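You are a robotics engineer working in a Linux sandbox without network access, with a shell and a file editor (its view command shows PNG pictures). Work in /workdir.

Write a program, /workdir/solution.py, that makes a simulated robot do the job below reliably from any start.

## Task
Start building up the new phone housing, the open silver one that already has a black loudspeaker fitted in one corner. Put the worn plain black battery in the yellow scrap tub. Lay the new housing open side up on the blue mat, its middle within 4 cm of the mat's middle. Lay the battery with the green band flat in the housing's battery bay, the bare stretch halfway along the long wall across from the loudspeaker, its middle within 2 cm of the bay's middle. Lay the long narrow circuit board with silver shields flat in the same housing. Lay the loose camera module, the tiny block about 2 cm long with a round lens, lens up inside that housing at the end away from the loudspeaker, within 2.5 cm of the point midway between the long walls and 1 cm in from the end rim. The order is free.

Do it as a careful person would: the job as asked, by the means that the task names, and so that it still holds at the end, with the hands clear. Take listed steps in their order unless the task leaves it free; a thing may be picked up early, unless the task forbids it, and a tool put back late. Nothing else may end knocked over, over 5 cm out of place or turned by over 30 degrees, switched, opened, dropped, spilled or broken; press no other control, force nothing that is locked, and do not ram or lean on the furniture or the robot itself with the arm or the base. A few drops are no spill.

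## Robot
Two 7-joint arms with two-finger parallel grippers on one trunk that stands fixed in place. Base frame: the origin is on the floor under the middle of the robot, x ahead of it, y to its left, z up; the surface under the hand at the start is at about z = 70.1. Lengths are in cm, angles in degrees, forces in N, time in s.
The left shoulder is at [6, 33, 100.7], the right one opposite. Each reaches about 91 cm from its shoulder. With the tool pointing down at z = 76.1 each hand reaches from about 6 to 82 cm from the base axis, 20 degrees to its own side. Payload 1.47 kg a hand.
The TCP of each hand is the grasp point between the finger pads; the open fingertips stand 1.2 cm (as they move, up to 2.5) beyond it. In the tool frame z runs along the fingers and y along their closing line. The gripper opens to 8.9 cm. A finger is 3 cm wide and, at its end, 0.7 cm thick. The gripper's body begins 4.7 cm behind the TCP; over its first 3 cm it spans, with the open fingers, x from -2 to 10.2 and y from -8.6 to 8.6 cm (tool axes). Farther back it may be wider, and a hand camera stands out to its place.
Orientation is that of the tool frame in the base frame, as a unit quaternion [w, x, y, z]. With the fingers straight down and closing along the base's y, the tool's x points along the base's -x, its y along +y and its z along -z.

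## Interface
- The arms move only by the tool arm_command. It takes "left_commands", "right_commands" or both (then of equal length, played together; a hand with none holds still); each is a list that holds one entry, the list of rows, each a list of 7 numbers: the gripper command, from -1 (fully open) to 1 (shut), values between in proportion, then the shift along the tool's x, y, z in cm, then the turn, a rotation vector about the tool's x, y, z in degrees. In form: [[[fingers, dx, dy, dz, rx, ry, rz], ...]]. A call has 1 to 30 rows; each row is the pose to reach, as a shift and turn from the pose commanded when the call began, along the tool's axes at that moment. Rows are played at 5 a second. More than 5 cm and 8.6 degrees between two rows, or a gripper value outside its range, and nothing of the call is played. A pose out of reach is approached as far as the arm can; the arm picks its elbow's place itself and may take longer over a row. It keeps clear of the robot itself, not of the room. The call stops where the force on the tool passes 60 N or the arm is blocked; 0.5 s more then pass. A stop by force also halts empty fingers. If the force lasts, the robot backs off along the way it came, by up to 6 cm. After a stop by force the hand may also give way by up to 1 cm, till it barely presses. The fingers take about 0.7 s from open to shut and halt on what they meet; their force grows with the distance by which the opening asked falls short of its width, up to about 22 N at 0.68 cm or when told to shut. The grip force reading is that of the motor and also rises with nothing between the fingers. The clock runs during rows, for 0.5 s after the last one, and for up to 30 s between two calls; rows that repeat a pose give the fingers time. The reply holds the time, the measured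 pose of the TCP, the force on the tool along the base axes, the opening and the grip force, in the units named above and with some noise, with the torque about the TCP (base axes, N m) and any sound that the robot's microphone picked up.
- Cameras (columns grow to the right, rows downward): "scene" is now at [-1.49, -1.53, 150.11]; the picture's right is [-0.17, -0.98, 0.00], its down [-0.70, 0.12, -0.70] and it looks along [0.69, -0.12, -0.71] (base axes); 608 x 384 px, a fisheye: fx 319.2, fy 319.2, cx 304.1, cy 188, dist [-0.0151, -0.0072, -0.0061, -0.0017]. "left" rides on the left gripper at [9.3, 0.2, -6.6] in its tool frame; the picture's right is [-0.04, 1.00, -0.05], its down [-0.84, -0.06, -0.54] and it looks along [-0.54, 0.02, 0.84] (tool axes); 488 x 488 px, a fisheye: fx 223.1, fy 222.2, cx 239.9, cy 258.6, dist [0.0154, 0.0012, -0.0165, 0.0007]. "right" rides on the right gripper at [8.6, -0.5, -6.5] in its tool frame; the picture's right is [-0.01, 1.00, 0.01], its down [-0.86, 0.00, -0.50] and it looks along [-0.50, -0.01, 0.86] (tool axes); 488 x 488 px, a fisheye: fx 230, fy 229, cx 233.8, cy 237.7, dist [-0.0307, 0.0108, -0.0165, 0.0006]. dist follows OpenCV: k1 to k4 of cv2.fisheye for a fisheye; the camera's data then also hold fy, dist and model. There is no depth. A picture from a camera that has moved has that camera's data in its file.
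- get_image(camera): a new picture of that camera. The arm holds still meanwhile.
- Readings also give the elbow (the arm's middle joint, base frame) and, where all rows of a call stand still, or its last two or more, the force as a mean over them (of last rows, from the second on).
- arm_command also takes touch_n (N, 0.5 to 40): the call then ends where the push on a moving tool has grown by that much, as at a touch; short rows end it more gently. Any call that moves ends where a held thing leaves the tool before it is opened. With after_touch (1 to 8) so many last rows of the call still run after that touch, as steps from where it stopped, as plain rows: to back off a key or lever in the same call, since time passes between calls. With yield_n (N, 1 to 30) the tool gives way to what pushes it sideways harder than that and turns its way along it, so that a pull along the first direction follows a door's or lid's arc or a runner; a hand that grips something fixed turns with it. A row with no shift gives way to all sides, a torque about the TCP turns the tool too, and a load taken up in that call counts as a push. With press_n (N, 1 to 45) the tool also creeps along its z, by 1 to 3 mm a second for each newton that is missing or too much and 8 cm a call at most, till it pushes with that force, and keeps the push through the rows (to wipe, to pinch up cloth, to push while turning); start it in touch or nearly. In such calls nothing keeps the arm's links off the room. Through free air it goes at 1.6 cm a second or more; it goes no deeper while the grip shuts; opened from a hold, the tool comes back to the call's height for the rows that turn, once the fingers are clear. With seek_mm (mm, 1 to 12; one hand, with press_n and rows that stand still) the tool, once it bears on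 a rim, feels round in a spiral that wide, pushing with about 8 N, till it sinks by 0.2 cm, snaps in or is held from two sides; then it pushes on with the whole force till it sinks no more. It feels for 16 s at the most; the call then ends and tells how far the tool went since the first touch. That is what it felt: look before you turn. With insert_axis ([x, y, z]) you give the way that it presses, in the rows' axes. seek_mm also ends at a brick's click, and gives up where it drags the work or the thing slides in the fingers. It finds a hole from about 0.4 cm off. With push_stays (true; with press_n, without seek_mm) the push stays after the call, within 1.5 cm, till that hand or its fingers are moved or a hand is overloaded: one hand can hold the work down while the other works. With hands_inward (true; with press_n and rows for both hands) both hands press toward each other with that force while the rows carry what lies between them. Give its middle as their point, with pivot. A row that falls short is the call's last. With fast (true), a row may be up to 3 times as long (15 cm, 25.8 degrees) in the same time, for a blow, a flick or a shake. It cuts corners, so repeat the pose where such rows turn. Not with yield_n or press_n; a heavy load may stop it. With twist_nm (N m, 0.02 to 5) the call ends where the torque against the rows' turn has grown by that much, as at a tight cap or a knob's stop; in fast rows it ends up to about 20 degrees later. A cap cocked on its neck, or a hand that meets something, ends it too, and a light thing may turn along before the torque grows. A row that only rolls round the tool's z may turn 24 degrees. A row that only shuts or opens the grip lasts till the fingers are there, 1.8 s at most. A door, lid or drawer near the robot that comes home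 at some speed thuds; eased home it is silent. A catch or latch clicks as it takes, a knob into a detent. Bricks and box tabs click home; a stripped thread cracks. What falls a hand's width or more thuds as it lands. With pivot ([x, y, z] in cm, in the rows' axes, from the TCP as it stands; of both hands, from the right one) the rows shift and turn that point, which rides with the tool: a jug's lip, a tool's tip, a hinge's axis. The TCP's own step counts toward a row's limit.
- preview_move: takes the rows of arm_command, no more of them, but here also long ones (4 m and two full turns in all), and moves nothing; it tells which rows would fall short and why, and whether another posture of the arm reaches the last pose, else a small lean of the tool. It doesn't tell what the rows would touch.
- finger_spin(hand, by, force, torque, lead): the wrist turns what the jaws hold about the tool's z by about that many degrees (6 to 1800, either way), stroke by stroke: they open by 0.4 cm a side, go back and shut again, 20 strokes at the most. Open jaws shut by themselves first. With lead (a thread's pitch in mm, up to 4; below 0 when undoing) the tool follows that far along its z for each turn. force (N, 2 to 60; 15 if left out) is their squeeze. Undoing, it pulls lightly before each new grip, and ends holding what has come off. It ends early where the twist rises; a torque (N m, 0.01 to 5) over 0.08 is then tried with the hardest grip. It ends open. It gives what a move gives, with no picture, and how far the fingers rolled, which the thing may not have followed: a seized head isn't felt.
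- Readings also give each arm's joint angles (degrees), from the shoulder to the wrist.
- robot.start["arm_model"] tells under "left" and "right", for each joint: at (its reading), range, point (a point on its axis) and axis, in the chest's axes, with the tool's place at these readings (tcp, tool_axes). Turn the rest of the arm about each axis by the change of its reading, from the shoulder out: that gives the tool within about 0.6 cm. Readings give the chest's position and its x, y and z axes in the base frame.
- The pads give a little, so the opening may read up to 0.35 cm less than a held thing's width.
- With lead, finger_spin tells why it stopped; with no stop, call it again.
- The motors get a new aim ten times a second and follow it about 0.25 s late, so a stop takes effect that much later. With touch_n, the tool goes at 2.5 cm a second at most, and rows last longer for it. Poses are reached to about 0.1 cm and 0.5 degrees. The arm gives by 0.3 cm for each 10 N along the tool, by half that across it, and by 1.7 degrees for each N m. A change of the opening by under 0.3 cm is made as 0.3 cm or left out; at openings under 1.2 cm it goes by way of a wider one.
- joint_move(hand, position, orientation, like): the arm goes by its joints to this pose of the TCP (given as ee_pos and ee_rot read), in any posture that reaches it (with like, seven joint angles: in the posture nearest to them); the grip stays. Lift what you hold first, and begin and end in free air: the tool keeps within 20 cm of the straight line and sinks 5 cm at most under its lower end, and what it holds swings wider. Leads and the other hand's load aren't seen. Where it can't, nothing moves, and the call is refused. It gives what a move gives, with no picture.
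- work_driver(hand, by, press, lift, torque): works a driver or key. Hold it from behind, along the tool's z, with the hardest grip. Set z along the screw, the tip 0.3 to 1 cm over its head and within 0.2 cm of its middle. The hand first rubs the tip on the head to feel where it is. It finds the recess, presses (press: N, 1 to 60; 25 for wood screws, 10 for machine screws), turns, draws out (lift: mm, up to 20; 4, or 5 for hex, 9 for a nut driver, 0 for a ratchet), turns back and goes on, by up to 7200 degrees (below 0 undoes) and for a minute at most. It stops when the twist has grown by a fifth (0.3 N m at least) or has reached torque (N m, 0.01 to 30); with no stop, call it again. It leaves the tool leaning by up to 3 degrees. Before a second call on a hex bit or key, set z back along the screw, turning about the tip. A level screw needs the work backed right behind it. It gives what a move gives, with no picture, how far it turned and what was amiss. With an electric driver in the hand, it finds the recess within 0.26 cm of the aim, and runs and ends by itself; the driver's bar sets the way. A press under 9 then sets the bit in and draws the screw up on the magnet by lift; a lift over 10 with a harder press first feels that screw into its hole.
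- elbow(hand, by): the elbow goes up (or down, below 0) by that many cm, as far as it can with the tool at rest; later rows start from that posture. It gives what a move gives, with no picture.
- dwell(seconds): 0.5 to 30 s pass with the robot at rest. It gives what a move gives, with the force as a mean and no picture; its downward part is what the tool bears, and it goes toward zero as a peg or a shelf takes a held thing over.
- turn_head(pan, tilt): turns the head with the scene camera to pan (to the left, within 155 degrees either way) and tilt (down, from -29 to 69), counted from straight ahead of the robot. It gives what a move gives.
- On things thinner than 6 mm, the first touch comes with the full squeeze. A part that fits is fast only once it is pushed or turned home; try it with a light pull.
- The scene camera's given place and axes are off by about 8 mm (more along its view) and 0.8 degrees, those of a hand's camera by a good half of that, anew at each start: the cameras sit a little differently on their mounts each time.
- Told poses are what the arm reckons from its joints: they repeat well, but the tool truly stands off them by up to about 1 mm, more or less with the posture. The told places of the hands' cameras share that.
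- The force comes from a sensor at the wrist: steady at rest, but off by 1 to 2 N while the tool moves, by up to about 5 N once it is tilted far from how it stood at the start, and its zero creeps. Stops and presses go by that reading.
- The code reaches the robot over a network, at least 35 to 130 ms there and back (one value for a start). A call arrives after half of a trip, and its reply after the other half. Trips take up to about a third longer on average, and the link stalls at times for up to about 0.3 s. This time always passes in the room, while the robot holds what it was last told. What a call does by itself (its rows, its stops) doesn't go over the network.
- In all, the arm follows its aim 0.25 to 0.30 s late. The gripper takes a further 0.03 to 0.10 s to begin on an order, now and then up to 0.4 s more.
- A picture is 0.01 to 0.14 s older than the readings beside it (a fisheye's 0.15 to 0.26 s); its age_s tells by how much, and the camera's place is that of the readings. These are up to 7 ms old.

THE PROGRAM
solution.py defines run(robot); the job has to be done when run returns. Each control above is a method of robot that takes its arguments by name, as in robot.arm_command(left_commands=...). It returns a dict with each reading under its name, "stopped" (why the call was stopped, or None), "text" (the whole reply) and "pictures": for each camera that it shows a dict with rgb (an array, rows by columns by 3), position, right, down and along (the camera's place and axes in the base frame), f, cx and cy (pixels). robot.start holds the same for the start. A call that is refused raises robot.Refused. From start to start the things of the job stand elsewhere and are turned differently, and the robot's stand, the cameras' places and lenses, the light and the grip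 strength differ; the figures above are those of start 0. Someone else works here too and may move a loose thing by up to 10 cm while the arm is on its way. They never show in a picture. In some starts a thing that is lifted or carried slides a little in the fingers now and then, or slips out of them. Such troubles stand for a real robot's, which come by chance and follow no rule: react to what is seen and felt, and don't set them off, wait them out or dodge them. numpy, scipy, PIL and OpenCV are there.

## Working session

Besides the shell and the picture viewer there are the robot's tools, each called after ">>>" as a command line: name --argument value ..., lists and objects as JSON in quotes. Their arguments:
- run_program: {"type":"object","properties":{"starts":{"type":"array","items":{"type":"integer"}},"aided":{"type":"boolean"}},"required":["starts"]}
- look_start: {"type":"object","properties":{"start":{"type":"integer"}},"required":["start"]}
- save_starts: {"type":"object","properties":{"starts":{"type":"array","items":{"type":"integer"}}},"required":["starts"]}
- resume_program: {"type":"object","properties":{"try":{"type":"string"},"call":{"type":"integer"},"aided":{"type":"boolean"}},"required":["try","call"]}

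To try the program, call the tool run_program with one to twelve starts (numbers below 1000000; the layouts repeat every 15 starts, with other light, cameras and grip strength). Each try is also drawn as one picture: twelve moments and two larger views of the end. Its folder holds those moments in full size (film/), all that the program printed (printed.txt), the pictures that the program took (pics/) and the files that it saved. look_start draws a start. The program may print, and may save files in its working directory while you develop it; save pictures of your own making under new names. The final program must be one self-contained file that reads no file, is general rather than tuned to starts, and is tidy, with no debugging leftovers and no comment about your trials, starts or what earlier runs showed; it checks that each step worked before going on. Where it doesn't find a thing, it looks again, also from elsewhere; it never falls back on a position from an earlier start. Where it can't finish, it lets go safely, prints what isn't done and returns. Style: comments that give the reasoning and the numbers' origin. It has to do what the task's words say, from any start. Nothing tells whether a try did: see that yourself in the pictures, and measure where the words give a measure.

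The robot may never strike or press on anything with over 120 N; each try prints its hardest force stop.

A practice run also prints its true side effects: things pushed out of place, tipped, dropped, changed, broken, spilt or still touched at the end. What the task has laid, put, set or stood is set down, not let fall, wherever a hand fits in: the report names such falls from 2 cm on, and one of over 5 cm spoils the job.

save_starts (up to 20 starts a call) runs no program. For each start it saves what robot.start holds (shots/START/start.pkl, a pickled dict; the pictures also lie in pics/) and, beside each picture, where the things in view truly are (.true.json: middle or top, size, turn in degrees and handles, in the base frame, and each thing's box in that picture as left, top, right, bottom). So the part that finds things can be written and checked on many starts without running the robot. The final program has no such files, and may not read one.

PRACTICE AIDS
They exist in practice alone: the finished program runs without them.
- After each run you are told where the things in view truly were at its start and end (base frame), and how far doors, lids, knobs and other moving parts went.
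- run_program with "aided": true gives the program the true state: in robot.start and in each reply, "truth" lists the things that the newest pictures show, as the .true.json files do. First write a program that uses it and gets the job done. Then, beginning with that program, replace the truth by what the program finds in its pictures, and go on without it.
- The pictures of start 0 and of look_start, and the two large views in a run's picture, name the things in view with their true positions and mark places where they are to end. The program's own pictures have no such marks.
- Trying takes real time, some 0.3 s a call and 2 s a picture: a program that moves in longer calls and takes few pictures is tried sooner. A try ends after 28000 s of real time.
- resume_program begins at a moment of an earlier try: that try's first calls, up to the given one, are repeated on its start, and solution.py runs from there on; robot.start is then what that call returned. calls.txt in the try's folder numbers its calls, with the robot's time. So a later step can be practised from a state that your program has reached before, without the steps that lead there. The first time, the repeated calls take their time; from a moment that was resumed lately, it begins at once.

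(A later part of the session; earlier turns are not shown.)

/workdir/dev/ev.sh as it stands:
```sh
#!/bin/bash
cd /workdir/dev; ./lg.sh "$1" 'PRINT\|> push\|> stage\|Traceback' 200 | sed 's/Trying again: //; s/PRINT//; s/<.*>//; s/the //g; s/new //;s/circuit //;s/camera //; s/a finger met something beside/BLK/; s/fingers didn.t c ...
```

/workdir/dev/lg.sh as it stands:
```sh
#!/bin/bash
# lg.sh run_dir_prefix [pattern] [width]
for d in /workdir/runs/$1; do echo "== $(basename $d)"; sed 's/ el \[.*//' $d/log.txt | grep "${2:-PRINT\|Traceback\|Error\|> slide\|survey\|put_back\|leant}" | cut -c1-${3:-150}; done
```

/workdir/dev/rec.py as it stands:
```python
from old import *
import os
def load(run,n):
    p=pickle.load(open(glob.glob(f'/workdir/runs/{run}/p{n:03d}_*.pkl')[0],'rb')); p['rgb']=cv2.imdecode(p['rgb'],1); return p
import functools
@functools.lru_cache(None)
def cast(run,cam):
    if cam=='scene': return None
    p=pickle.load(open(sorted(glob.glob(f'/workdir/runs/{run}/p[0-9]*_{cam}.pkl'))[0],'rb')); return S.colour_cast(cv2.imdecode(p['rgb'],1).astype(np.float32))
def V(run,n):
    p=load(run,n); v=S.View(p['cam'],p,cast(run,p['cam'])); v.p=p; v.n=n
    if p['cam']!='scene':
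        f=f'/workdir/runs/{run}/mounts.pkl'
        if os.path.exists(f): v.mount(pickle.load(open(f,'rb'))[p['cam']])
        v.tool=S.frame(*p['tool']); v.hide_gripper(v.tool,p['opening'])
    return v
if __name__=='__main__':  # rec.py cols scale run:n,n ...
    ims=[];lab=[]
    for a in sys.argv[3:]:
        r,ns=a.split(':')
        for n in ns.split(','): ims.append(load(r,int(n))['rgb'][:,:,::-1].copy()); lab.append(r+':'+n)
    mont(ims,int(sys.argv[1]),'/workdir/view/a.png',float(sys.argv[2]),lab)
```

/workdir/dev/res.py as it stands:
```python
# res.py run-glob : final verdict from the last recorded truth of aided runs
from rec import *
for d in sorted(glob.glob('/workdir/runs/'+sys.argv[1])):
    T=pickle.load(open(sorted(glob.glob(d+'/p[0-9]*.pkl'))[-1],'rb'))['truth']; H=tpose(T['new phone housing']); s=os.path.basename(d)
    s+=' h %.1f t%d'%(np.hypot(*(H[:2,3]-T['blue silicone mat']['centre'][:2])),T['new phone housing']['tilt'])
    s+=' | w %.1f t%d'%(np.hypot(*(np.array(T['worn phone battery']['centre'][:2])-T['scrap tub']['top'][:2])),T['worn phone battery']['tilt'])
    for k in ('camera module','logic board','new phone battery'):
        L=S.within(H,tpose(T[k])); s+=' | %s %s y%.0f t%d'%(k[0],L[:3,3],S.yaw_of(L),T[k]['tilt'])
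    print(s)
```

>>> run_program --starts '[169,170,171,172,173,174,175,176]' --aided true

```text
start 169: the program ran to its end; ended at 580 s after 398 calls; force stops 0; side effects: none; picture: runs/027_start169/film.png
truly, at the start (base frame, cm): worn phone battery middle [50.9, -8.4, 71.2], turned 65.0 degrees; scrap tub top [68.8, -34.9, 71.1], turned 79.0 degrees; new phone housing middle [45.9, 21.5, 74.2], turned -87.0 degrees; blue silicone mat middle [49.6, 4.0, 71.0], turned -98.0 degrees; new phone battery middle [73.9, -11.7, 70.9], turned -103.0 degrees; new housing battery bay top [45.2, 22.7, 74.0], turned -87.0 degrees; logic board middle [72.1, 0.3, 70.9], turned -138.0 degrees; new housing bracket seat top [52.6, 22.2, 74.0], turned -87.0 degrees; tool case lid middle [47.0, 20.8, 73.7], turned to -0.0 degrees (shut 0.0, open 178.0); new charging board middle [38.8, 22.1, 74.1], turned -87.0 degrees; cracked loudspeaker middle [40.7, 18.9, 74.1], turned -87.0 degrees; brass screwdriver with a blue ring middle [45.3, -14.0, 71.7], turned -84.0 degrees; blue ringed driver swivel cap middle [39.1, -14.7, 71.7], turned to 0.0 degrees (shut 0.0, open 360.0); tweezer leg middle [37.2, -16.0, 71.6], turned to -0.0 degrees (shut 0.0, open 3.0); clear tool case middle [47.0, 20.9, 72.1], turned -88.0 degrees; faceted silver screwdriver middle [47.8, 19.6, 71.8], turned -82.0 degrees
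truly, at the end (base frame, cm): worn phone battery middle [68.8, -34.6, 71.3], turned 78.0 degrees; scrap tub top [68.8, -34.9, 71.1], turned 79.0 degrees; new phone housing middle [49.3, 4.0, 71.4], turned -173.0 degrees; blue silicone mat middle [49.6, 4.0, 71.0], turned -98.0 degrees; new phone battery middle [50.3, 5.1, 71.3], turned 7.0 degrees; new housing battery bay top [50.5, 4.8, 71.1], turned -173.0 degrees; logic board middle [48.1, 1.6, 71.4], turned -174.0 degrees; camera module middle [49.8, -0.9, 71.4], turned -83.0 degrees; new housing bracket seat top [50.6, -2.7, 71.1], turned -173.0 degrees; ribbed driver swivel cap middle [43.4, 21.5, 71.9], turned to 0.0 degrees (shut 0.0, open 360.0); tool case lid middle [47.0, 20.8, 73.7], turned to -0.0 degrees (shut 0.0, open 178.0); teal driver swivel cap middle [42.9, 20.2, 71.8], turned to -0.0 degrees (shut 0.0, open 360.0); faceted driver swivel cap middle [41.7, 18.7, 71.8], turned to 0.0 degrees (shut 0.0, open 360.0); pale green cable tie middle [46.6, 31.6, 68.0], turned 131.0 degrees; ribbed silver screwdriver middle [49.5, 22.8, 71.9], turned -77.0 degrees; tweezer leg middle [37.2, -16.0, 71.6], turned to -0.0 degrees (shut 0.0, open 3.0)
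truly, parts that move: tool case lid turns from 0 (shut) to 178 (open) degrees: -0 at the start, -0 to -0 on the way, -0 at the end; blue ringed driver swivel cap turns from 0 (shut) to 360 (open) degrees: 0 at the start, 0 to 0 on the way, 0 at the end; tweezer leg turns from 0 (shut) to 3 (open) degrees: -0 at the start, -0 to -0 on the way, -0 at the end; faceted driver swivel cap turns from 0 (shut) to 360 (open) degrees: 0 at the start, 0 to 0 on the way, 0 at the end; black ringed driver swivel cap turns from 0 (shut) to 360 (open) degrees: -0 at the start, -0 to -0 on the way, -0 at the end; extractor rotor turns from 0 (shut) to 360 (open) degrees: -0 at the start, -0 to -0 on the way, -0 at the end; clear drawer slides from -42 (shut) to 130 (open) mm: 0 at the start, 0 to 0 on the way, 0 at the end; teal driver swivel cap turns from 0 (shut) to 360 (open) degrees: -0 at the start, -0 to -0 on the way, -0 at the end
Done: all five parts were seen in their places.

start 170: the program ran to its end; ended at 495 s after 324 calls; force stops 0; side effects: none; picture: runs/027_start170/film.png
truly, at the start (base frame, cm): worn phone battery middle [54.0, -6.8, 71.7], turned -91.0 degrees; scrap tub top [65.2, -37.7, 71.7], turned -100.0 degrees; new phone housing middle [45.5, 22.1, 74.7], turned -83.0 degrees; blue silicone mat middle [51.4, 5.5, 71.5], turned -95.0 degrees; new phone battery middle [76.8, -0.7, 71.4], turned -78.0 degrees; new housing battery bay top [44.7, 23.3, 74.5], turned -83.0 degrees; logic board middle [80.6, 5.0, 71.4], turned 74.0 degrees; new housing bracket seat top [52.2, 23.4, 74.5], turned -83.0 degrees; new charging board middle [38.4, 22.2, 74.6], turned -83.0 degrees; tool case lid middle [46.7, 21.5, 74.2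], turned to -0.0 degrees (shut 0.0, open 178.0); cracked loudspeaker middle [40.5, 19.1, 74.6], turned -83.0 degrees; clear tool case middle [46.7, 21.6, 72.6], turned -84.0 degrees; faceted silver screwdriver middle [47.6, 20.4, 72.3], turned -78.0 degrees; brass screwdriver with a blue ring middle [48.1, -12.7, 72.2], turned -81.0 degrees; tweezer leg middle [40.1, -15.1, 72.1], turned to -0.0 degrees (shut 0.0, open 3.0); curved tweezers middle [41.0, -15.2, 71.8], turned -28.0 degrees
truly, at the end (base frame, cm): worn phone battery middle [65.2, -37.7, 71.8], turned -101.0 degrees; scrap tub top [65.2, -37.7, 71.7], turned -100.0 degrees; new phone housing middle [51.1, 5.5, 71.9], turned -169.0 degrees; blue silicone mat middle [51.4, 5.5, 71.5], turned -95.0 degrees; new phone battery middle [51.8, 6.8, 72.0], turned 11.0 degrees; new housing battery bay top [52.2, 6.3, 71.6], turned -169.0 degrees; logic board middle [49.9, 2.9, 71.9], turned -168.0 degrees; camera module middle [52.0, 0.5, 71.9], turned 101.0 degrees; new housing bracket seat top [52.7, -1.1, 71.6], turned -169.0 degrees; ribbed driver swivel cap middle [43.1, 21.8, 72.4], turned to 0.0 degrees (shut 0.0, open 360.0); tool case lid middle [46.8, 21.4, 74.2], turned to -0.0 degrees (shut 0.0, open 178.0); teal driver swivel cap middle [42.7, 20.5, 72.3], turned to -0.0 degrees (shut 0.0, open 360.0); faceted driver swivel cap middle [41.5, 19.0, 72.3], turned to 0.0 degrees (shut 0.0, open 360.0); ribbed silver screwdriver middle [49.0, 23.6, 72.4], turned -73.0 degrees; pale green cable tie middle [47.0, 32.9, 68.5], turned 134.0 degrees; clear tool case middle [46.7, 21.5, 72.6], turned -84.0 degrees
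truly, parts that move: tool case lid turns from 0 (shut) to 178 (open) degrees: -0 at the start, -0 to -0 on the way, -0 at the end; tweezer leg turns from 0 (shut) to 3 (open) degrees: -0 at the start, -0 to -0 on the way, -0 at the end; faceted driver swivel cap turns from 0 (shut) to 360 (open) degrees: 0 at the start, 0 to 0 on the way, 0 at the end; black ringed driver swivel cap turns from 0 (shut) to 360 (open) degrees: -0 at the start, -0 to -0 on the way, -0 at the end; blue ringed driver swivel cap turns from 0 (shut) to 360 (open) degrees: 0 at the start, 0 to 0 on the way, 0 at the end; clear drawer slides from -42 (shut) to 130 (open) mm: 0 at the start, 0 to 0 on the way, 0 at the end; teal driver swivel cap turns from 0 (shut) to 360 (open) degrees: -0 at the start, -0 to -0 on the way, -0 at the end; ribbed driver swivel cap turns from 0 (shut) to 360 (open) degrees: 0 at the start, 0 to 0 on the way, 0 at the end
Done: all five parts were seen in their places.

start 171: the program ran to its end; ended at 462 s after 323 calls; force stops 0; side effects: none; picture: runs/027_start171/film.png
truly, at the start (base frame, cm): worn phone battery middle [47.2, -12.7, 70.2], turned 91.0 degrees; scrap tub top [56.2, -38.3, 70.2], turned 60.0 degrees; new phone housing middle [42.2, 17.6, 73.2], turned -87.0 degrees; blue silicone mat middle [46.0, 0.0, 70.0], turned -99.0 degrees; new phone battery middle [68.3, -13.9, 69.9], turned -110.0 degrees; new housing battery bay top [41.6, 18.9, 73.0], turned -87.0 degrees; logic board middle [70.4, -3.2, 69.9], turned -119.0 degrees; camera module middle [59.4, 5.7, 70.3], turned -81.0 degrees; new housing bracket seat top [49.0, 18.4, 73.0], turned -87.0 degrees; cable bracket middle [55.5, -14.7, 70.1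], turned -87.0 degrees; alcohol damper pot middle [72.6, -23.4, 71.3], turned -139.0 degrees; yellow scrap tub middle [56.2, -38.3, 72.2], turned 60.0 degrees; tool case lid middle [43.4, 16.9, 72.7], turned to -0.0 degrees (shut 0.0, open 178.0); cracked loudspeaker middle [37.1, 15.0, 73.1], turned -87.0 degrees; vibration motor middle [57.5, -5.7, 70.2], turned -89.0 degrees; new charging board middle [35.2, 18.3, 73.1], turned -87.0 degrees
truly, at the end (base frame, cm): worn phone battery middle [56.2, -38.3, 70.4], turned 60.0 degrees; scrap tub top [56.2, -38.3, 70.2], turned 60.0 degrees; new phone housing middle [45.9, 0.0, 70.4], turned -175.0 degrees; blue silicone mat middle [46.0, 0.0, 70.0], turned -99.0 degrees; new phone battery middle [47.0, 0.9, 70.3], turned 5.0 degrees; new housing battery bay top [47.1, 0.7, 70.1], turned -175.0 degrees; logic board middle [44.6, -2.3, 70.4], turned -175.0 degrees; camera module middle [46.3, -5.0, 70.4], turned -85.0 degrees; new housing bracket seat top [46.8, -6.8, 70.1], turned -175.0 degrees; tweezer leg middle [33.0, -19.6, 70.6], turned to -0.0 degrees (shut 0.0, open 3.0); curved tweezers middle [33.9, -19.8, 70.3], turned -33.0 degrees; blue ringed driver swivel cap middle [35.0, -18.4, 70.7], turned to 0.0 degrees (shut 0.0, open 360.0); tool case lid middle [43.4, 16.8, 72.7], turned to -0.0 degrees (shut 0.0, open 178.0); ribbed driver swivel cap middle [39.8, 17.6, 70.9], turned to 0.0 degrees (shut 0.0, open 360.0); brass screwdriver with a blue ring middle [41.2, -17.9, 70.7], turned -85.0 degrees; pale green cable tie middle [44.0, 27.6, 67.0], turned 129.0 degrees
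truly, parts that move: tool case lid turns from 0 (shut) to 178 (open) degrees: -0 at the start, -0 to -0 on the way, -0 at the end; blue ringed driver swivel cap turns from 0 (shut) to 360 (open) degrees: 0 at the start, 0 to 0 on the way, 0 at the end; tweezer leg turns from 0 (shut) to 3 (open) degrees: -0 at the start, -0 to -0 on the way, -0 at the end; teal driver swivel cap turns from 0 (shut) to 360 (open) degrees: -0 at the start, -0 to -0 on the way, -0 at the end; black ringed driver swivel cap turns from 0 (shut) to 360 (open) degrees: -0 at the start, -0 to -0 on the way, -0 at the end; faceted driver swivel cap turns from 0 (shut) to 360 (open) degrees: 0 at the start, 0 to 0 on the way, 0 at the end; clear drawer slides from -42 (shut) to 130 (open) mm: 0 at the start, 0 to 0 on the way, 0 at the end; ribbed driver swivel cap turns from 0 (shut) to 360 (open) degrees: 0 at the start, 0 to 0 on the way, 0 at the end
Done: all five parts were seen in their places.

start 172: the program ran to its end; ended at 493 s after 321 calls; force stops 0; side effects: none; picture: runs/027_start172/film.png
truly, at the start (base frame, cm): worn phone battery middle [55.0, 0.7, 70.8], turned 83.0 degrees; new phone housing middle [46.3, 28.8, 73.8], turned -77.0 degrees; blue silicone mat middle [52.2, 12.8, 70.6], turned -89.0 degrees; new phone battery middle [78.9, 4.2, 70.5], turned -93.0 degrees; new housing battery bay top [45.4, 29.9, 73.5], turned -77.0 degrees; logic board middle [77.9, 15.3, 70.5], turned 128.0 degrees; new housing bracket seat top [52.8, 30.6, 73.6], turned -77.0 degrees; cracked loudspeaker middle [41.6, 25.3, 73.7], turned -77.0 degrees; new charging board middle [39.2, 28.2, 73.7], turned -77.0 degrees; tool case lid middle [47.5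, 28.3, 73.2], turned to -0.0 degrees (shut 0.0, open 178.0); faceted silver screwdriver middle [48.5, 27.2, 71.4], turned -73.0 degrees; clear tool case middle [47.5, 28.4, 71.7], turned -79.0 degrees; tweezer leg middle [42.8, -8.7, 71.2], turned to -0.0 degrees (shut 0.0, open 3.0); curved tweezers middle [43.7, -8.8, 70.8], turned -23.0 degrees; small red and white brush middle [51.6, 25.2, 71.2], turned 102.0 degrees; brass screwdriver with a blue ring middle [50.6, -5.6, 71.3], turned -75.0 degrees
truly, at the end (base frame, cm): worn phone battery middle [78.3, -28.6, 70.9], turned 8.0 degrees; scrap tub top [78.1, -28.6, 70.7], turned 9.0 degrees; new phone housing middle [52.0, 12.5, 70.9], turned -164.0 degrees; blue silicone mat middle [52.2, 12.8, 70.6], turned -89.0 degrees; new phone battery middle [52.8, 13.7, 70.9], turned -165.0 degrees; new housing battery bay top [53.0, 13.4, 70.7], turned -164.0 degrees; logic board middle [51.1, 9.9, 71.0], turned -163.0 degrees; camera module middle [53.4, 7.6, 71.0], turned -75.0 degrees; new housing bracket seat top [54.2, 6.0, 70.7], turned -164.0 degrees; tool case lid middle [47.5, 28.1, 73.2], turned to -0.0 degrees (shut 0.0, open 178.0); ribbed driver swivel cap middle [43.8, 28.2, 71.4], turned to 0.0 degrees (shut 0.0, open 360.0); teal driver swivel cap middle [43.6, 26.9, 71.4], turned to -0.0 degrees (shut 0.0, open 360.0); faceted driver swivel cap middle [42.6, 25.3, 71.4], turned to 0.0 degrees (shut 0.0, open 360.0); ribbed silver screwdriver middle [49.6, 30.6, 71.5], turned -68.0 degrees; clear tool case middle [47.5, 28.2, 71.7], turned -79.0 degrees; teal screwdriver middle [49.4, 29.2, 71.4], turned -69.0 degrees
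truly, parts that move: tool case lid turns from 0 (shut) to 178 (open) degrees: -0 at the start, -0 to -0 on the way, -0 at the end; tweezer leg turns from 0 (shut) to 3 (open) degrees: -0 at the start, -0 to -0 on the way, -0 at the end; black ringed driver swivel cap turns from 0 (shut) to 360 (open) degrees: -0 at the start, -0 to -0 on the way, -0 at the end; clear drawer slides from -42 (shut) to 130 (open) mm: 0 at the start, 0 to 0 on the way, 0 at the end; blue ringed driver swivel cap turns from 0 (shut) to 360 (open) degrees: 0 at the start, 0 to 0 on the way, 0 at the end; extractor rotor turns from 0 (shut) to 360 (open) degrees: -0 at the start, -0 to -0 on the way, -0 at the end; faceted driver swivel cap turns from 0 (shut) to 360 (open) degrees: 0 at the start, 0 to 0 on the way, 0 at the end; teal driver swivel cap turns from 0 (shut) to 360 (open) degrees: -0 at the start, -0 to -0 on the way, -0 at the end
Done: all five parts were seen in their places.

start 173: the program ran to its end; ended at 474 s after 326 calls; force stops 0; side effects: none; picture: runs/027_start173/film.png
truly, at the start (base frame, cm): worn phone battery middle [44.2, 1.9, 71.4], turned 91.0 degrees; scrap tub top [63.8, -28.8, 71.4], turned -44.0 degrees; new phone housing middle [36.8, 30.1, 74.3], turned -84.0 degrees; blue silicone mat middle [41.4, 14.4, 71.2], turned -90.0 degrees; new phone battery middle [85.7, -7.3, 71.1], turned -63.0 degrees; new housing battery bay top [36.1, 31.3, 74.0], turned -84.0 degrees; logic board middle [64.1, -1.9, 71.1], turned 54.0 degrees; camera module middle [53.4, 22.7, 71.5], turned 114.0 degrees; new housing bracket seat top [43.5, 31.2, 74.0], turned -84.0 degrees; cable bracket middle [53.3, 1.6, 71.3], turned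 -77.0 degrees; tool case lid middle [38.0, 29.5, 73.8], turned to -0.0 degrees (shut 0.0, open 178.0); brass screwdriver with a blue ring middle [39.7, -4.0, 71.9], turned -76.0 degrees; teal screwdriver middle [39.9, 30.3, 71.9], turned -75.0 degrees; cracked loudspeaker middle [31.7, 27.3, 74.2], turned -84.0 degrees; bamboo probe stick middle [41.5, 26.6, 71.6], turned 96.0 degrees; small red and white brush middle [41.7, 25.9, 71.8], turned 95.0 degrees
truly, at the end (base frame, cm): worn phone battery middle [63.8, -28.8, 71.5], turned 136.0 degrees; scrap tub top [63.8, -28.8, 71.4], turned -44.0 degrees; new phone housing middle [41.3, 14.2, 71.6], turned -165.0 degrees; blue silicone mat middle [41.4, 14.4, 71.2], turned -90.0 degrees; new phone battery middle [42.1, 15.5, 71.5], turned 15.0 degrees; new housing battery bay top [42.4, 15.1, 71.3], turned -165.0 degrees; logic board middle [40.3, 11.6, 71.6], turned -165.0 degrees; camera module middle [42.6, 9.3, 71.6], turned 105.0 degrees; new housing bracket seat top [43.4, 7.7, 71.3], turned -165.0 degrees; tool case lid middle [38.0, 29.5, 73.8], turned to -0.0 degrees (shut 0.0, open 178.0); ribbed driver swivel cap middle [34.3, 30.0, 71.9], turned to -0.1 degrees (shut 0.0, open 360.0); teal driver swivel cap middle [33.9, 28.7, 71.9], turned to -0.1 degrees (shut 0.0, open 360.0); ribbed silver screwdriver middle [40.4, 31.6, 71.9], turned -75.0 degrees; faceted driver swivel cap middle [32.7, 27.2, 71.9], turned to 0.0 degrees (shut 0.0, open 360.0); teal screwdriver middle [40.0, 30.3, 71.9], turned -75.0 degrees; clear tool case middle [38.0, 29.6, 72.2], turned -85.0 degrees
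truly, parts that move: tool case lid turns from 0 (shut) to 178 (open) degrees: -0 at the start, -0 to -0 on the way, -0 at the end; blue ringed driver swivel cap turns from 0 (shut) to 360 (open) degrees: 0 at the start, 0 to 0 on the way, 0 at the end; tweezer leg turns from 0 (shut) to 3 (open) degrees: -0 at the start, -0 to -0 on the way, -0 at the end; black ringed driver swivel cap turns from 0 (shut) to 360 (open) degrees: -0 at the start, -0 to -0 on the way, -0 at the end; extractor rotor turns from 0 (shut) to 360 (open) degrees: -0 at the start, -0 to -0 on the way, -0 at the end; clear drawer slides from -42 (shut) to 130 (open) mm: 0 at the start, 0 to 0 on the way, 0 at the end; faceted driver swivel cap turns from 0 (shut) to 360 (open) degrees: 0 at the start, 0 to 0 on the way, 0 at the end; teal driver swivel cap turns from 0 (shut) to 360 (open) degrees: -0.1 at the start, -0.1 to -0.1 on the way, -0.1 at the end
Done: all five parts were seen in their places.

start 174: the program ran to its end; ended at 580 s after 427 calls; force stops 0; side effects: none; picture: runs/027_start174/film.png
truly, at the start (base frame, cm): worn phone battery middle [49.9, 6.8, 71.4], turned -116.0 degrees; scrap tub top [66.3, -18.0, 71.4], turned 158.0 degrees; new phone housing middle [40.1, 34.8, 74.4], turned -77.0 degrees; blue silicone mat middle [46.5, 18.9, 71.2], turned -87.0 degrees; new phone battery middle [69.9, 2.7, 71.2], turned -87.0 degrees; new housing battery bay top [39.3, 36.0, 74.2], turned -77.0 degrees; logic board middle [71.6, 9.4, 71.1], turned 103.0 degrees; camera module middle [58.2, 28.6, 71.5], turned -51.0 degrees; new housing bracket seat top [46.7, 36.8, 74.2], turned -77.0 degrees; brass screwdriver with a blue ring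 middle [45.7, 0.4, 72.0], turned -73.0 degrees; blue ringed driver swivel cap middle [39.7, -1.4, 72.0], turned to 0.0 degrees (shut 0.0, open 360.0); tweezer leg middle [38.1, -3.0, 71.8], turned to -0.0 degrees (shut 0.0, open 3.0); curved tweezers middle [39.0, -3.0, 71.5], turned -20.0 degrees; cable bracket middle [58.9, 6.7, 71.4], turned -74.0 degrees; tool case lid middle [41.4, 34.4, 73.9], turned to -0.0 degrees (shut 0.0, open 178.0); yellow scrap tub middle [66.3, -18.0, 73.2], turned 158.0 degrees
truly, at the end (base frame, cm): worn phone battery middle [66.2, -18.1, 71.6], turned -22.0 degrees; scrap tub top [66.3, -18.0, 71.4], turned 158.0 degrees; new phone housing middle [46.2, 18.6, 71.6], turned -162.0 degrees; blue silicone mat middle [46.5, 18.9, 71.2], turned -87.0 degrees; new phone battery middle [47.0, 19.8, 71.5], turned -162.0 degrees; new housing battery bay top [47.3, 19.6, 71.4], turned -162.0 degrees; logic board middle [45.5, 16.0, 71.6], turned -162.0 degrees; camera module middle [47.7, 13.8, 71.6], turned -72.0 degrees; new housing bracket seat top [48.7, 12.3, 71.4], turned -162.0 degrees; tool case lid middle [41.4, 34.2, 73.9], turned to -0.0 degrees (shut 0.0, open 178.0); ribbed driver swivel cap middle [37.7, 34.3, 72.1], turned to 0.0 degrees (shut 0.0, open 360.0); teal driver swivel cap middle [37.5, 32.9, 72.1], turned to -0.0 degrees (shut 0.0, open 360.0); faceted driver swivel cap middle [36.5, 31.3, 72.0], turned to 0.0 degrees (shut 0.0, open 360.0); clear tool case middle [41.4, 34.3, 72.3], turned -79.0 degrees; ribbed silver screwdriver middle [43.5, 36.7, 72.1], turned -68.0 degrees; teal screwdriver middle [43.3, 35.2, 72.1], turned -69.0 degrees
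truly, parts that move: blue ringed driver swivel cap turns from 0 (shut) to 360 (open) degrees: 0 at the start, 0 to 0 on the way, 0 at the end; tweezer leg turns from 0 (shut) to 3 (open) degrees: -0 at the start, -0 to -0 on the way, -0 at the end; tool case lid turns from 0 (shut) to 178 (open) degrees: -0 at the start, -0 to -0 on the way, -0 at the end; faceted driver swivel cap turns from 0 (shut) to 360 (open) degrees: 0 at the start, 0 to 0 on the way, 0 at the end; black ringed driver swivel cap turns from 0 (shut) to 360 (open) degrees: -0 at the start, -0 to -0 on the way, 0 at the end; clear drawer slides from -42 (shut) to 130 (open) mm: 0 at the start, 0 to 0 on the way, 0 at the end; teal driver swivel cap turns from 0 (shut) to 360 (open) degrees: -0 at the start, -0 to -0 on the way, -0 at the end; ribbed driver swivel cap turns from 0 (shut) to 360 (open) degrees: 0 at the start, 0 to 0 on the way, 0 at the end
Done: all five parts were seen in their places.

start 175: the program ran to its end; ended at 457 s after 322 calls; force stops 0; side effects: none; picture: runs/027_start175/film.png
truly, at the start (base frame, cm): worn phone battery middle [55.2, -8.8, 71.3], turned -93.0 degrees; scrap tub top [73.7, -31.9, 71.3], turned 69.0 degrees; new phone housing middle [49.8, 21.8, 74.3], turned -89.0 degrees; blue silicone mat middle [53.3, 3.6, 71.1], turned -97.0 degrees; new phone battery middle [76.8, -6.9, 71.1], turned -82.0 degrees; new housing battery bay top [49.1, 23.1, 74.1], turned -89.0 degrees; logic board middle [76.2, 0.5, 71.0], turned -133.0 degrees; new housing bracket seat top [56.6, 22.2, 74.1], turned -89.0 degrees; tool case lid middle [50.9, 21.0, 73.8], turned to -0.0 degrees (shut 0.0, open 178.0); cracked loudspeaker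 middle [44.5, 19.4, 74.2], turned -89.0 degrees; new charging board middle [42.8, 22.7, 74.3], turned -89.0 degrees; blue ringed driver swivel cap middle [43.1, -15.2, 71.8], turned to 0.0 degrees (shut 0.0, open 360.0); brass screwdriver with a blue ring middle [49.3, -14.4, 71.8], turned -83.0 degrees; faceted silver screwdriver middle [51.6, 19.8, 72.0], turned -85.0 degrees; tweezer leg middle [41.2, -16.6, 71.7], turned to -0.0 degrees (shut 0.0, open 3.0); clear tool case middle [50.9, 21.1, 72.2], turned -91.0 degrees
truly, at the end (base frame, cm): worn phone battery middle [73.6, -31.8, 71.5], turned -112.0 degrees; scrap tub top [73.7, -31.9, 71.3], turned 69.0 degrees; new phone housing middle [53.0, 3.6, 71.5], turned -172.0 degrees; blue silicone mat middle [53.3, 3.6, 71.1], turned -97.0 degrees; new phone battery middle [53.9, 4.8, 71.4], turned 9.0 degrees; new housing battery bay top [54.2, 4.4, 71.2], turned -172.0 degrees; logic board middle [51.8, 1.1, 71.5], turned -172.0 degrees; camera module middle [53.7, -1.3, 71.5], turned 99.0 degrees; new housing bracket seat top [54.4, -3.1, 71.2], turned -172.0 degrees; ribbed driver swivel cap middle [47.3, 21.8, 72.0], turned to -0.0 degrees (shut 0.0, open 360.0); teal driver swivel cap middle [46.8, 20.5, 72.0], turned to -0.0 degrees (shut 0.0, open 360.0); tool case lid middle [50.9, 20.9, 73.8], turned to -0.0 degrees (shut 0.0, open 178.0); faceted driver swivel cap middle [45.5, 19.2, 71.9], turned to -0.0 degrees (shut 0.0, open 360.0); tweezer leg middle [41.2, -16.6, 71.7], turned to -0.0 degrees (shut 0.0, open 3.0); curved tweezers middle [42.1, -16.7, 71.4], turned -30.0 degrees; pale green cable tie middle [49.8, 31.1, 68.1], turned 132.0 degrees
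truly, parts that move: tool case lid turns from 0 (shut) to 178 (open) degrees: -0 at the start, -0 to -0 on the way, -0 at the end; blue ringed driver swivel cap turns from 0 (shut) to 360 (open) degrees: 0 at the start, 0 to 0 on the way, 0 at the end; tweezer leg turns from 0 (shut) to 3 (open) degrees: -0 at the start, -0 to -0 on the way, -0 at the end; black ringed driver swivel cap turns from 0 (shut) to 360 (open) degrees: -0 at the start, -0 to -0 on the way, -0 at the end; faceted driver swivel cap turns from 0 (shut) to 360 (open) degrees: 0 at the start, 0 to 0 on the way, -0 at the end; clear drawer slides from -42 (shut) to 130 (open) mm: 0 at the start, 0 to 0 on the way, 0 at the end; teal driver swivel cap turns from 0 (shut) to 360 (open) degrees: -0 at the start, -0 to -0 on the way, -0 at the end; ribbed driver swivel cap turns from 0 (shut) to 360 (open) degrees: -0 at the start, -0 to -0 on the way, -0 at the end
Done: all five parts were seen in their places.

start 176: the program ran to its end; ended at 536 s after 389 calls; force stops 0; side effects: none; picture: runs/027_start176/film.png
truly, at the start (base frame, cm): worn phone battery middle [52.0, -0.1, 71.0], turned -80.0 degrees; scrap tub top [64.0, -25.3, 71.0], turned 12.0 degrees; new phone housing middle [40.7, 26.8, 74.0], turned -77.0 degrees; blue silicone mat middle [48.0, 11.5, 70.8], turned -86.0 degrees; new phone battery middle [74.9, 4.1, 70.8], turned -61.0 degrees; new housing battery bay top [39.8, 27.9, 73.8], turned -77.0 degrees; logic board middle [73.6, -4.2, 70.7], turned 139.0 degrees; new housing bracket seat top [47.2, 28.7, 73.8], turned -77.0 degrees; tool case lid middle [41.9, 26.3, 73.5], turned to -0.0 degrees (shut 0.0, open 178.0); new charging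 board middle [33.6, 26.2, 74.0], turned -77.0 degrees; brass screwdriver with a blue ring middle [47.5, -7.0, 71.5], turned -72.0 degrees; cracked loudspeaker middle [36.0, 23.3, 73.9], turned -77.0 degrees; tweezer leg middle [39.9, -10.6, 71.4], turned to -0.0 degrees (shut 0.0, open 3.0); curved tweezers middle [40.8, -10.6, 71.1], turned -19.0 degrees; clear tool case middle [41.9, 26.4, 71.9], turned -78.0 degrees; faceted silver screwdriver middle [42.9, 25.3, 71.6], turned -72.0 degrees
truly, at the end (base frame, cm): worn phone battery middle [63.9, -25.3, 71.2], turned -168.0 degrees; scrap tub top [64.0, -25.3, 71.0], turned 12.0 degrees; new phone housing middle [48.0, 11.4, 71.2], turned -161.0 degrees; blue silicone mat middle [48.1, 11.5, 70.8], turned -86.0 degrees; new phone battery middle [48.7, 12.8, 71.1], turned -161.0 degrees; new housing battery bay top [49.0, 12.4, 70.9], turned -161.0 degrees; logic board middle [47.2, 8.8, 71.2], turned -161.0 degrees; camera module middle [49.5, 6.6, 71.2], turned 109.0 degrees; new housing bracket seat top [50.6, 5.1, 70.9], turned -161.0 degrees; tool case lid middle [42.0, 26.2, 73.5], turned to -0.0 degrees (shut 0.0, open 178.0); teal driver swivel cap middle [38.1, 24.9, 71.7], turned to -0.0 degrees (shut 0.0, open 360.0); ribbed silver screwdriver middle [44.1, 28.7, 71.7], turned -67.0 degrees; faceted driver swivel cap middle [37.1, 23.3, 71.6], turned to 0.0 degrees (shut 0.0, open 360.0); teal screwdriver middle [43.9, 27.3, 71.7], turned -68.0 degrees; clear tool case middle [42.0, 26.3, 71.9], turned -78.0 degrees; faceted silver screwdriver middle [43.0, 25.2, 71.6], turned -72.0 degrees
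truly, parts that move: tool case lid turns from 0 (shut) to 178 (open) degrees: -0 at the start, -0 to -0 on the way, -0 at the end; tweezer leg turns from 0 (shut) to 3 (open) degrees: -0 at the start, -0 to -0 on the way, -0 at the end; clear drawer slides from -42 (shut) to 130 (open) mm: 0 at the start, 0 to 0 on the way, 0 at the end; black ringed driver swivel cap turns from 0 (shut) to 360 (open) degrees: -0 at the start, -0 to -0 on the way, -0 at the end; blue ringed driver swivel cap turns from 0 (shut) to 360 (open) degrees: 0 at the start, 0 to 0 on the way, 0 at the end; faceted driver swivel cap turns from 0 (shut) to 360 (open) degrees: 0 at the start, 0 to 0 on the way, 0 at the end; teal driver swivel cap turns from 0 (shut) to 360 (open) degrees: -0 at the start, -0 to -0 on the way, -0 at the end; ribbed driver swivel cap turns from 0 (shut) to 360 (open) degrees: 0 at the start, 0 to 0 on the way, 0 at the end
Done: all five parts were seen in their places.
```

```bash
cd /workdir; wc -l src/*.py; cd dev; ./ev.sh '027*' 160 | head -120; python3 res.py '027*'
```

```text
  402 src/10_vision.py
  218 src/12_things.py
  211 src/20_arms.py
  741 src/30_job.py
   91 src/90_dev.py
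 1663 total

027_start169: 182 module GONE;311 bat SLIP;398 DONE;
027_start170: 324 DONE;
027_start171: 323 DONE;
027_start172: 321 DONE;
027_start173: 326 DONE;
027_start174: 94 worn bat SLIP;128 MISS worn bat alone;344 bat SLIP;427 DONE;
027_start175: 322 DONE;
027_start176: 86 worn bat GONE;306 bat SLIP;389 DONE;

027_start169 h 0.3 t0 | w 0.3 t0 | c [ 4.92 -0.1   0.05] y90 t0 | l [ 2.24 -1.48  0.2 ] y-1 t4 | n [-0.97  1.13  0.1 ] y180 t0
027_start170 h 0.3 t0 | w 0.0 t0 | c [ 5.08 -0.07  0.1 ] y-90 t0 | l [ 2.32 -1.67  0.2 ] y1 t5 | n [-1.14  0.94  0.3 ] y180 t4
027_start171 h 0.1 t0 | w 0.0 t0 | c [ 5.02 -0.04  0.1 ] y90 t0 | l [ 2.18 -1.5   0.2 ] y-0 t5 | n [-0.8   1.17  0.1 ] y-180 t0
027_start172 h 0.4 t0 | w 0.2 t0 | c [ 5.1  -0.    0.15] y89 t0 | l [ 2.25 -1.58  0.3 ] y1 t5 | n [-0.93  1.1   0.2 ] y-1 t0
027_start173 h 0.2 t0 | w 0.0 t0 | c [ 5.07 -0.01  0.05] y-90 t0 | l [ 2.25 -1.64  0.2 ] y0 t4 | n [-1.05  1.11  0.1 ] y-180 t0
027_start174 h 0.4 t0 | w 0.1 t0 | c [ 5.03 -0.06  0.1 ] y90 t0 | l [ 2.26 -1.47  0.2 ] y0 t5 | n [-0.89  1.13  0.1 ] y0 t0
027_start175 h 0.3 t0 | w 0.1 t0 | c [4.95 0.01 0.05] y-89 t0 | l [ 2.31 -1.54  0.2 ] y-0 t4 | n [-1.06  1.06  0.1 ] y-179 t0
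027_start176 h 0.1 t0 | w 0.1 t0 | c [ 5.03 -0.14  0.1 ] y-90 t0 | l [ 2.2 -1.6  0.2] y0 t4 | n [-1.1   1.12  0.1 ] y0 t0
```

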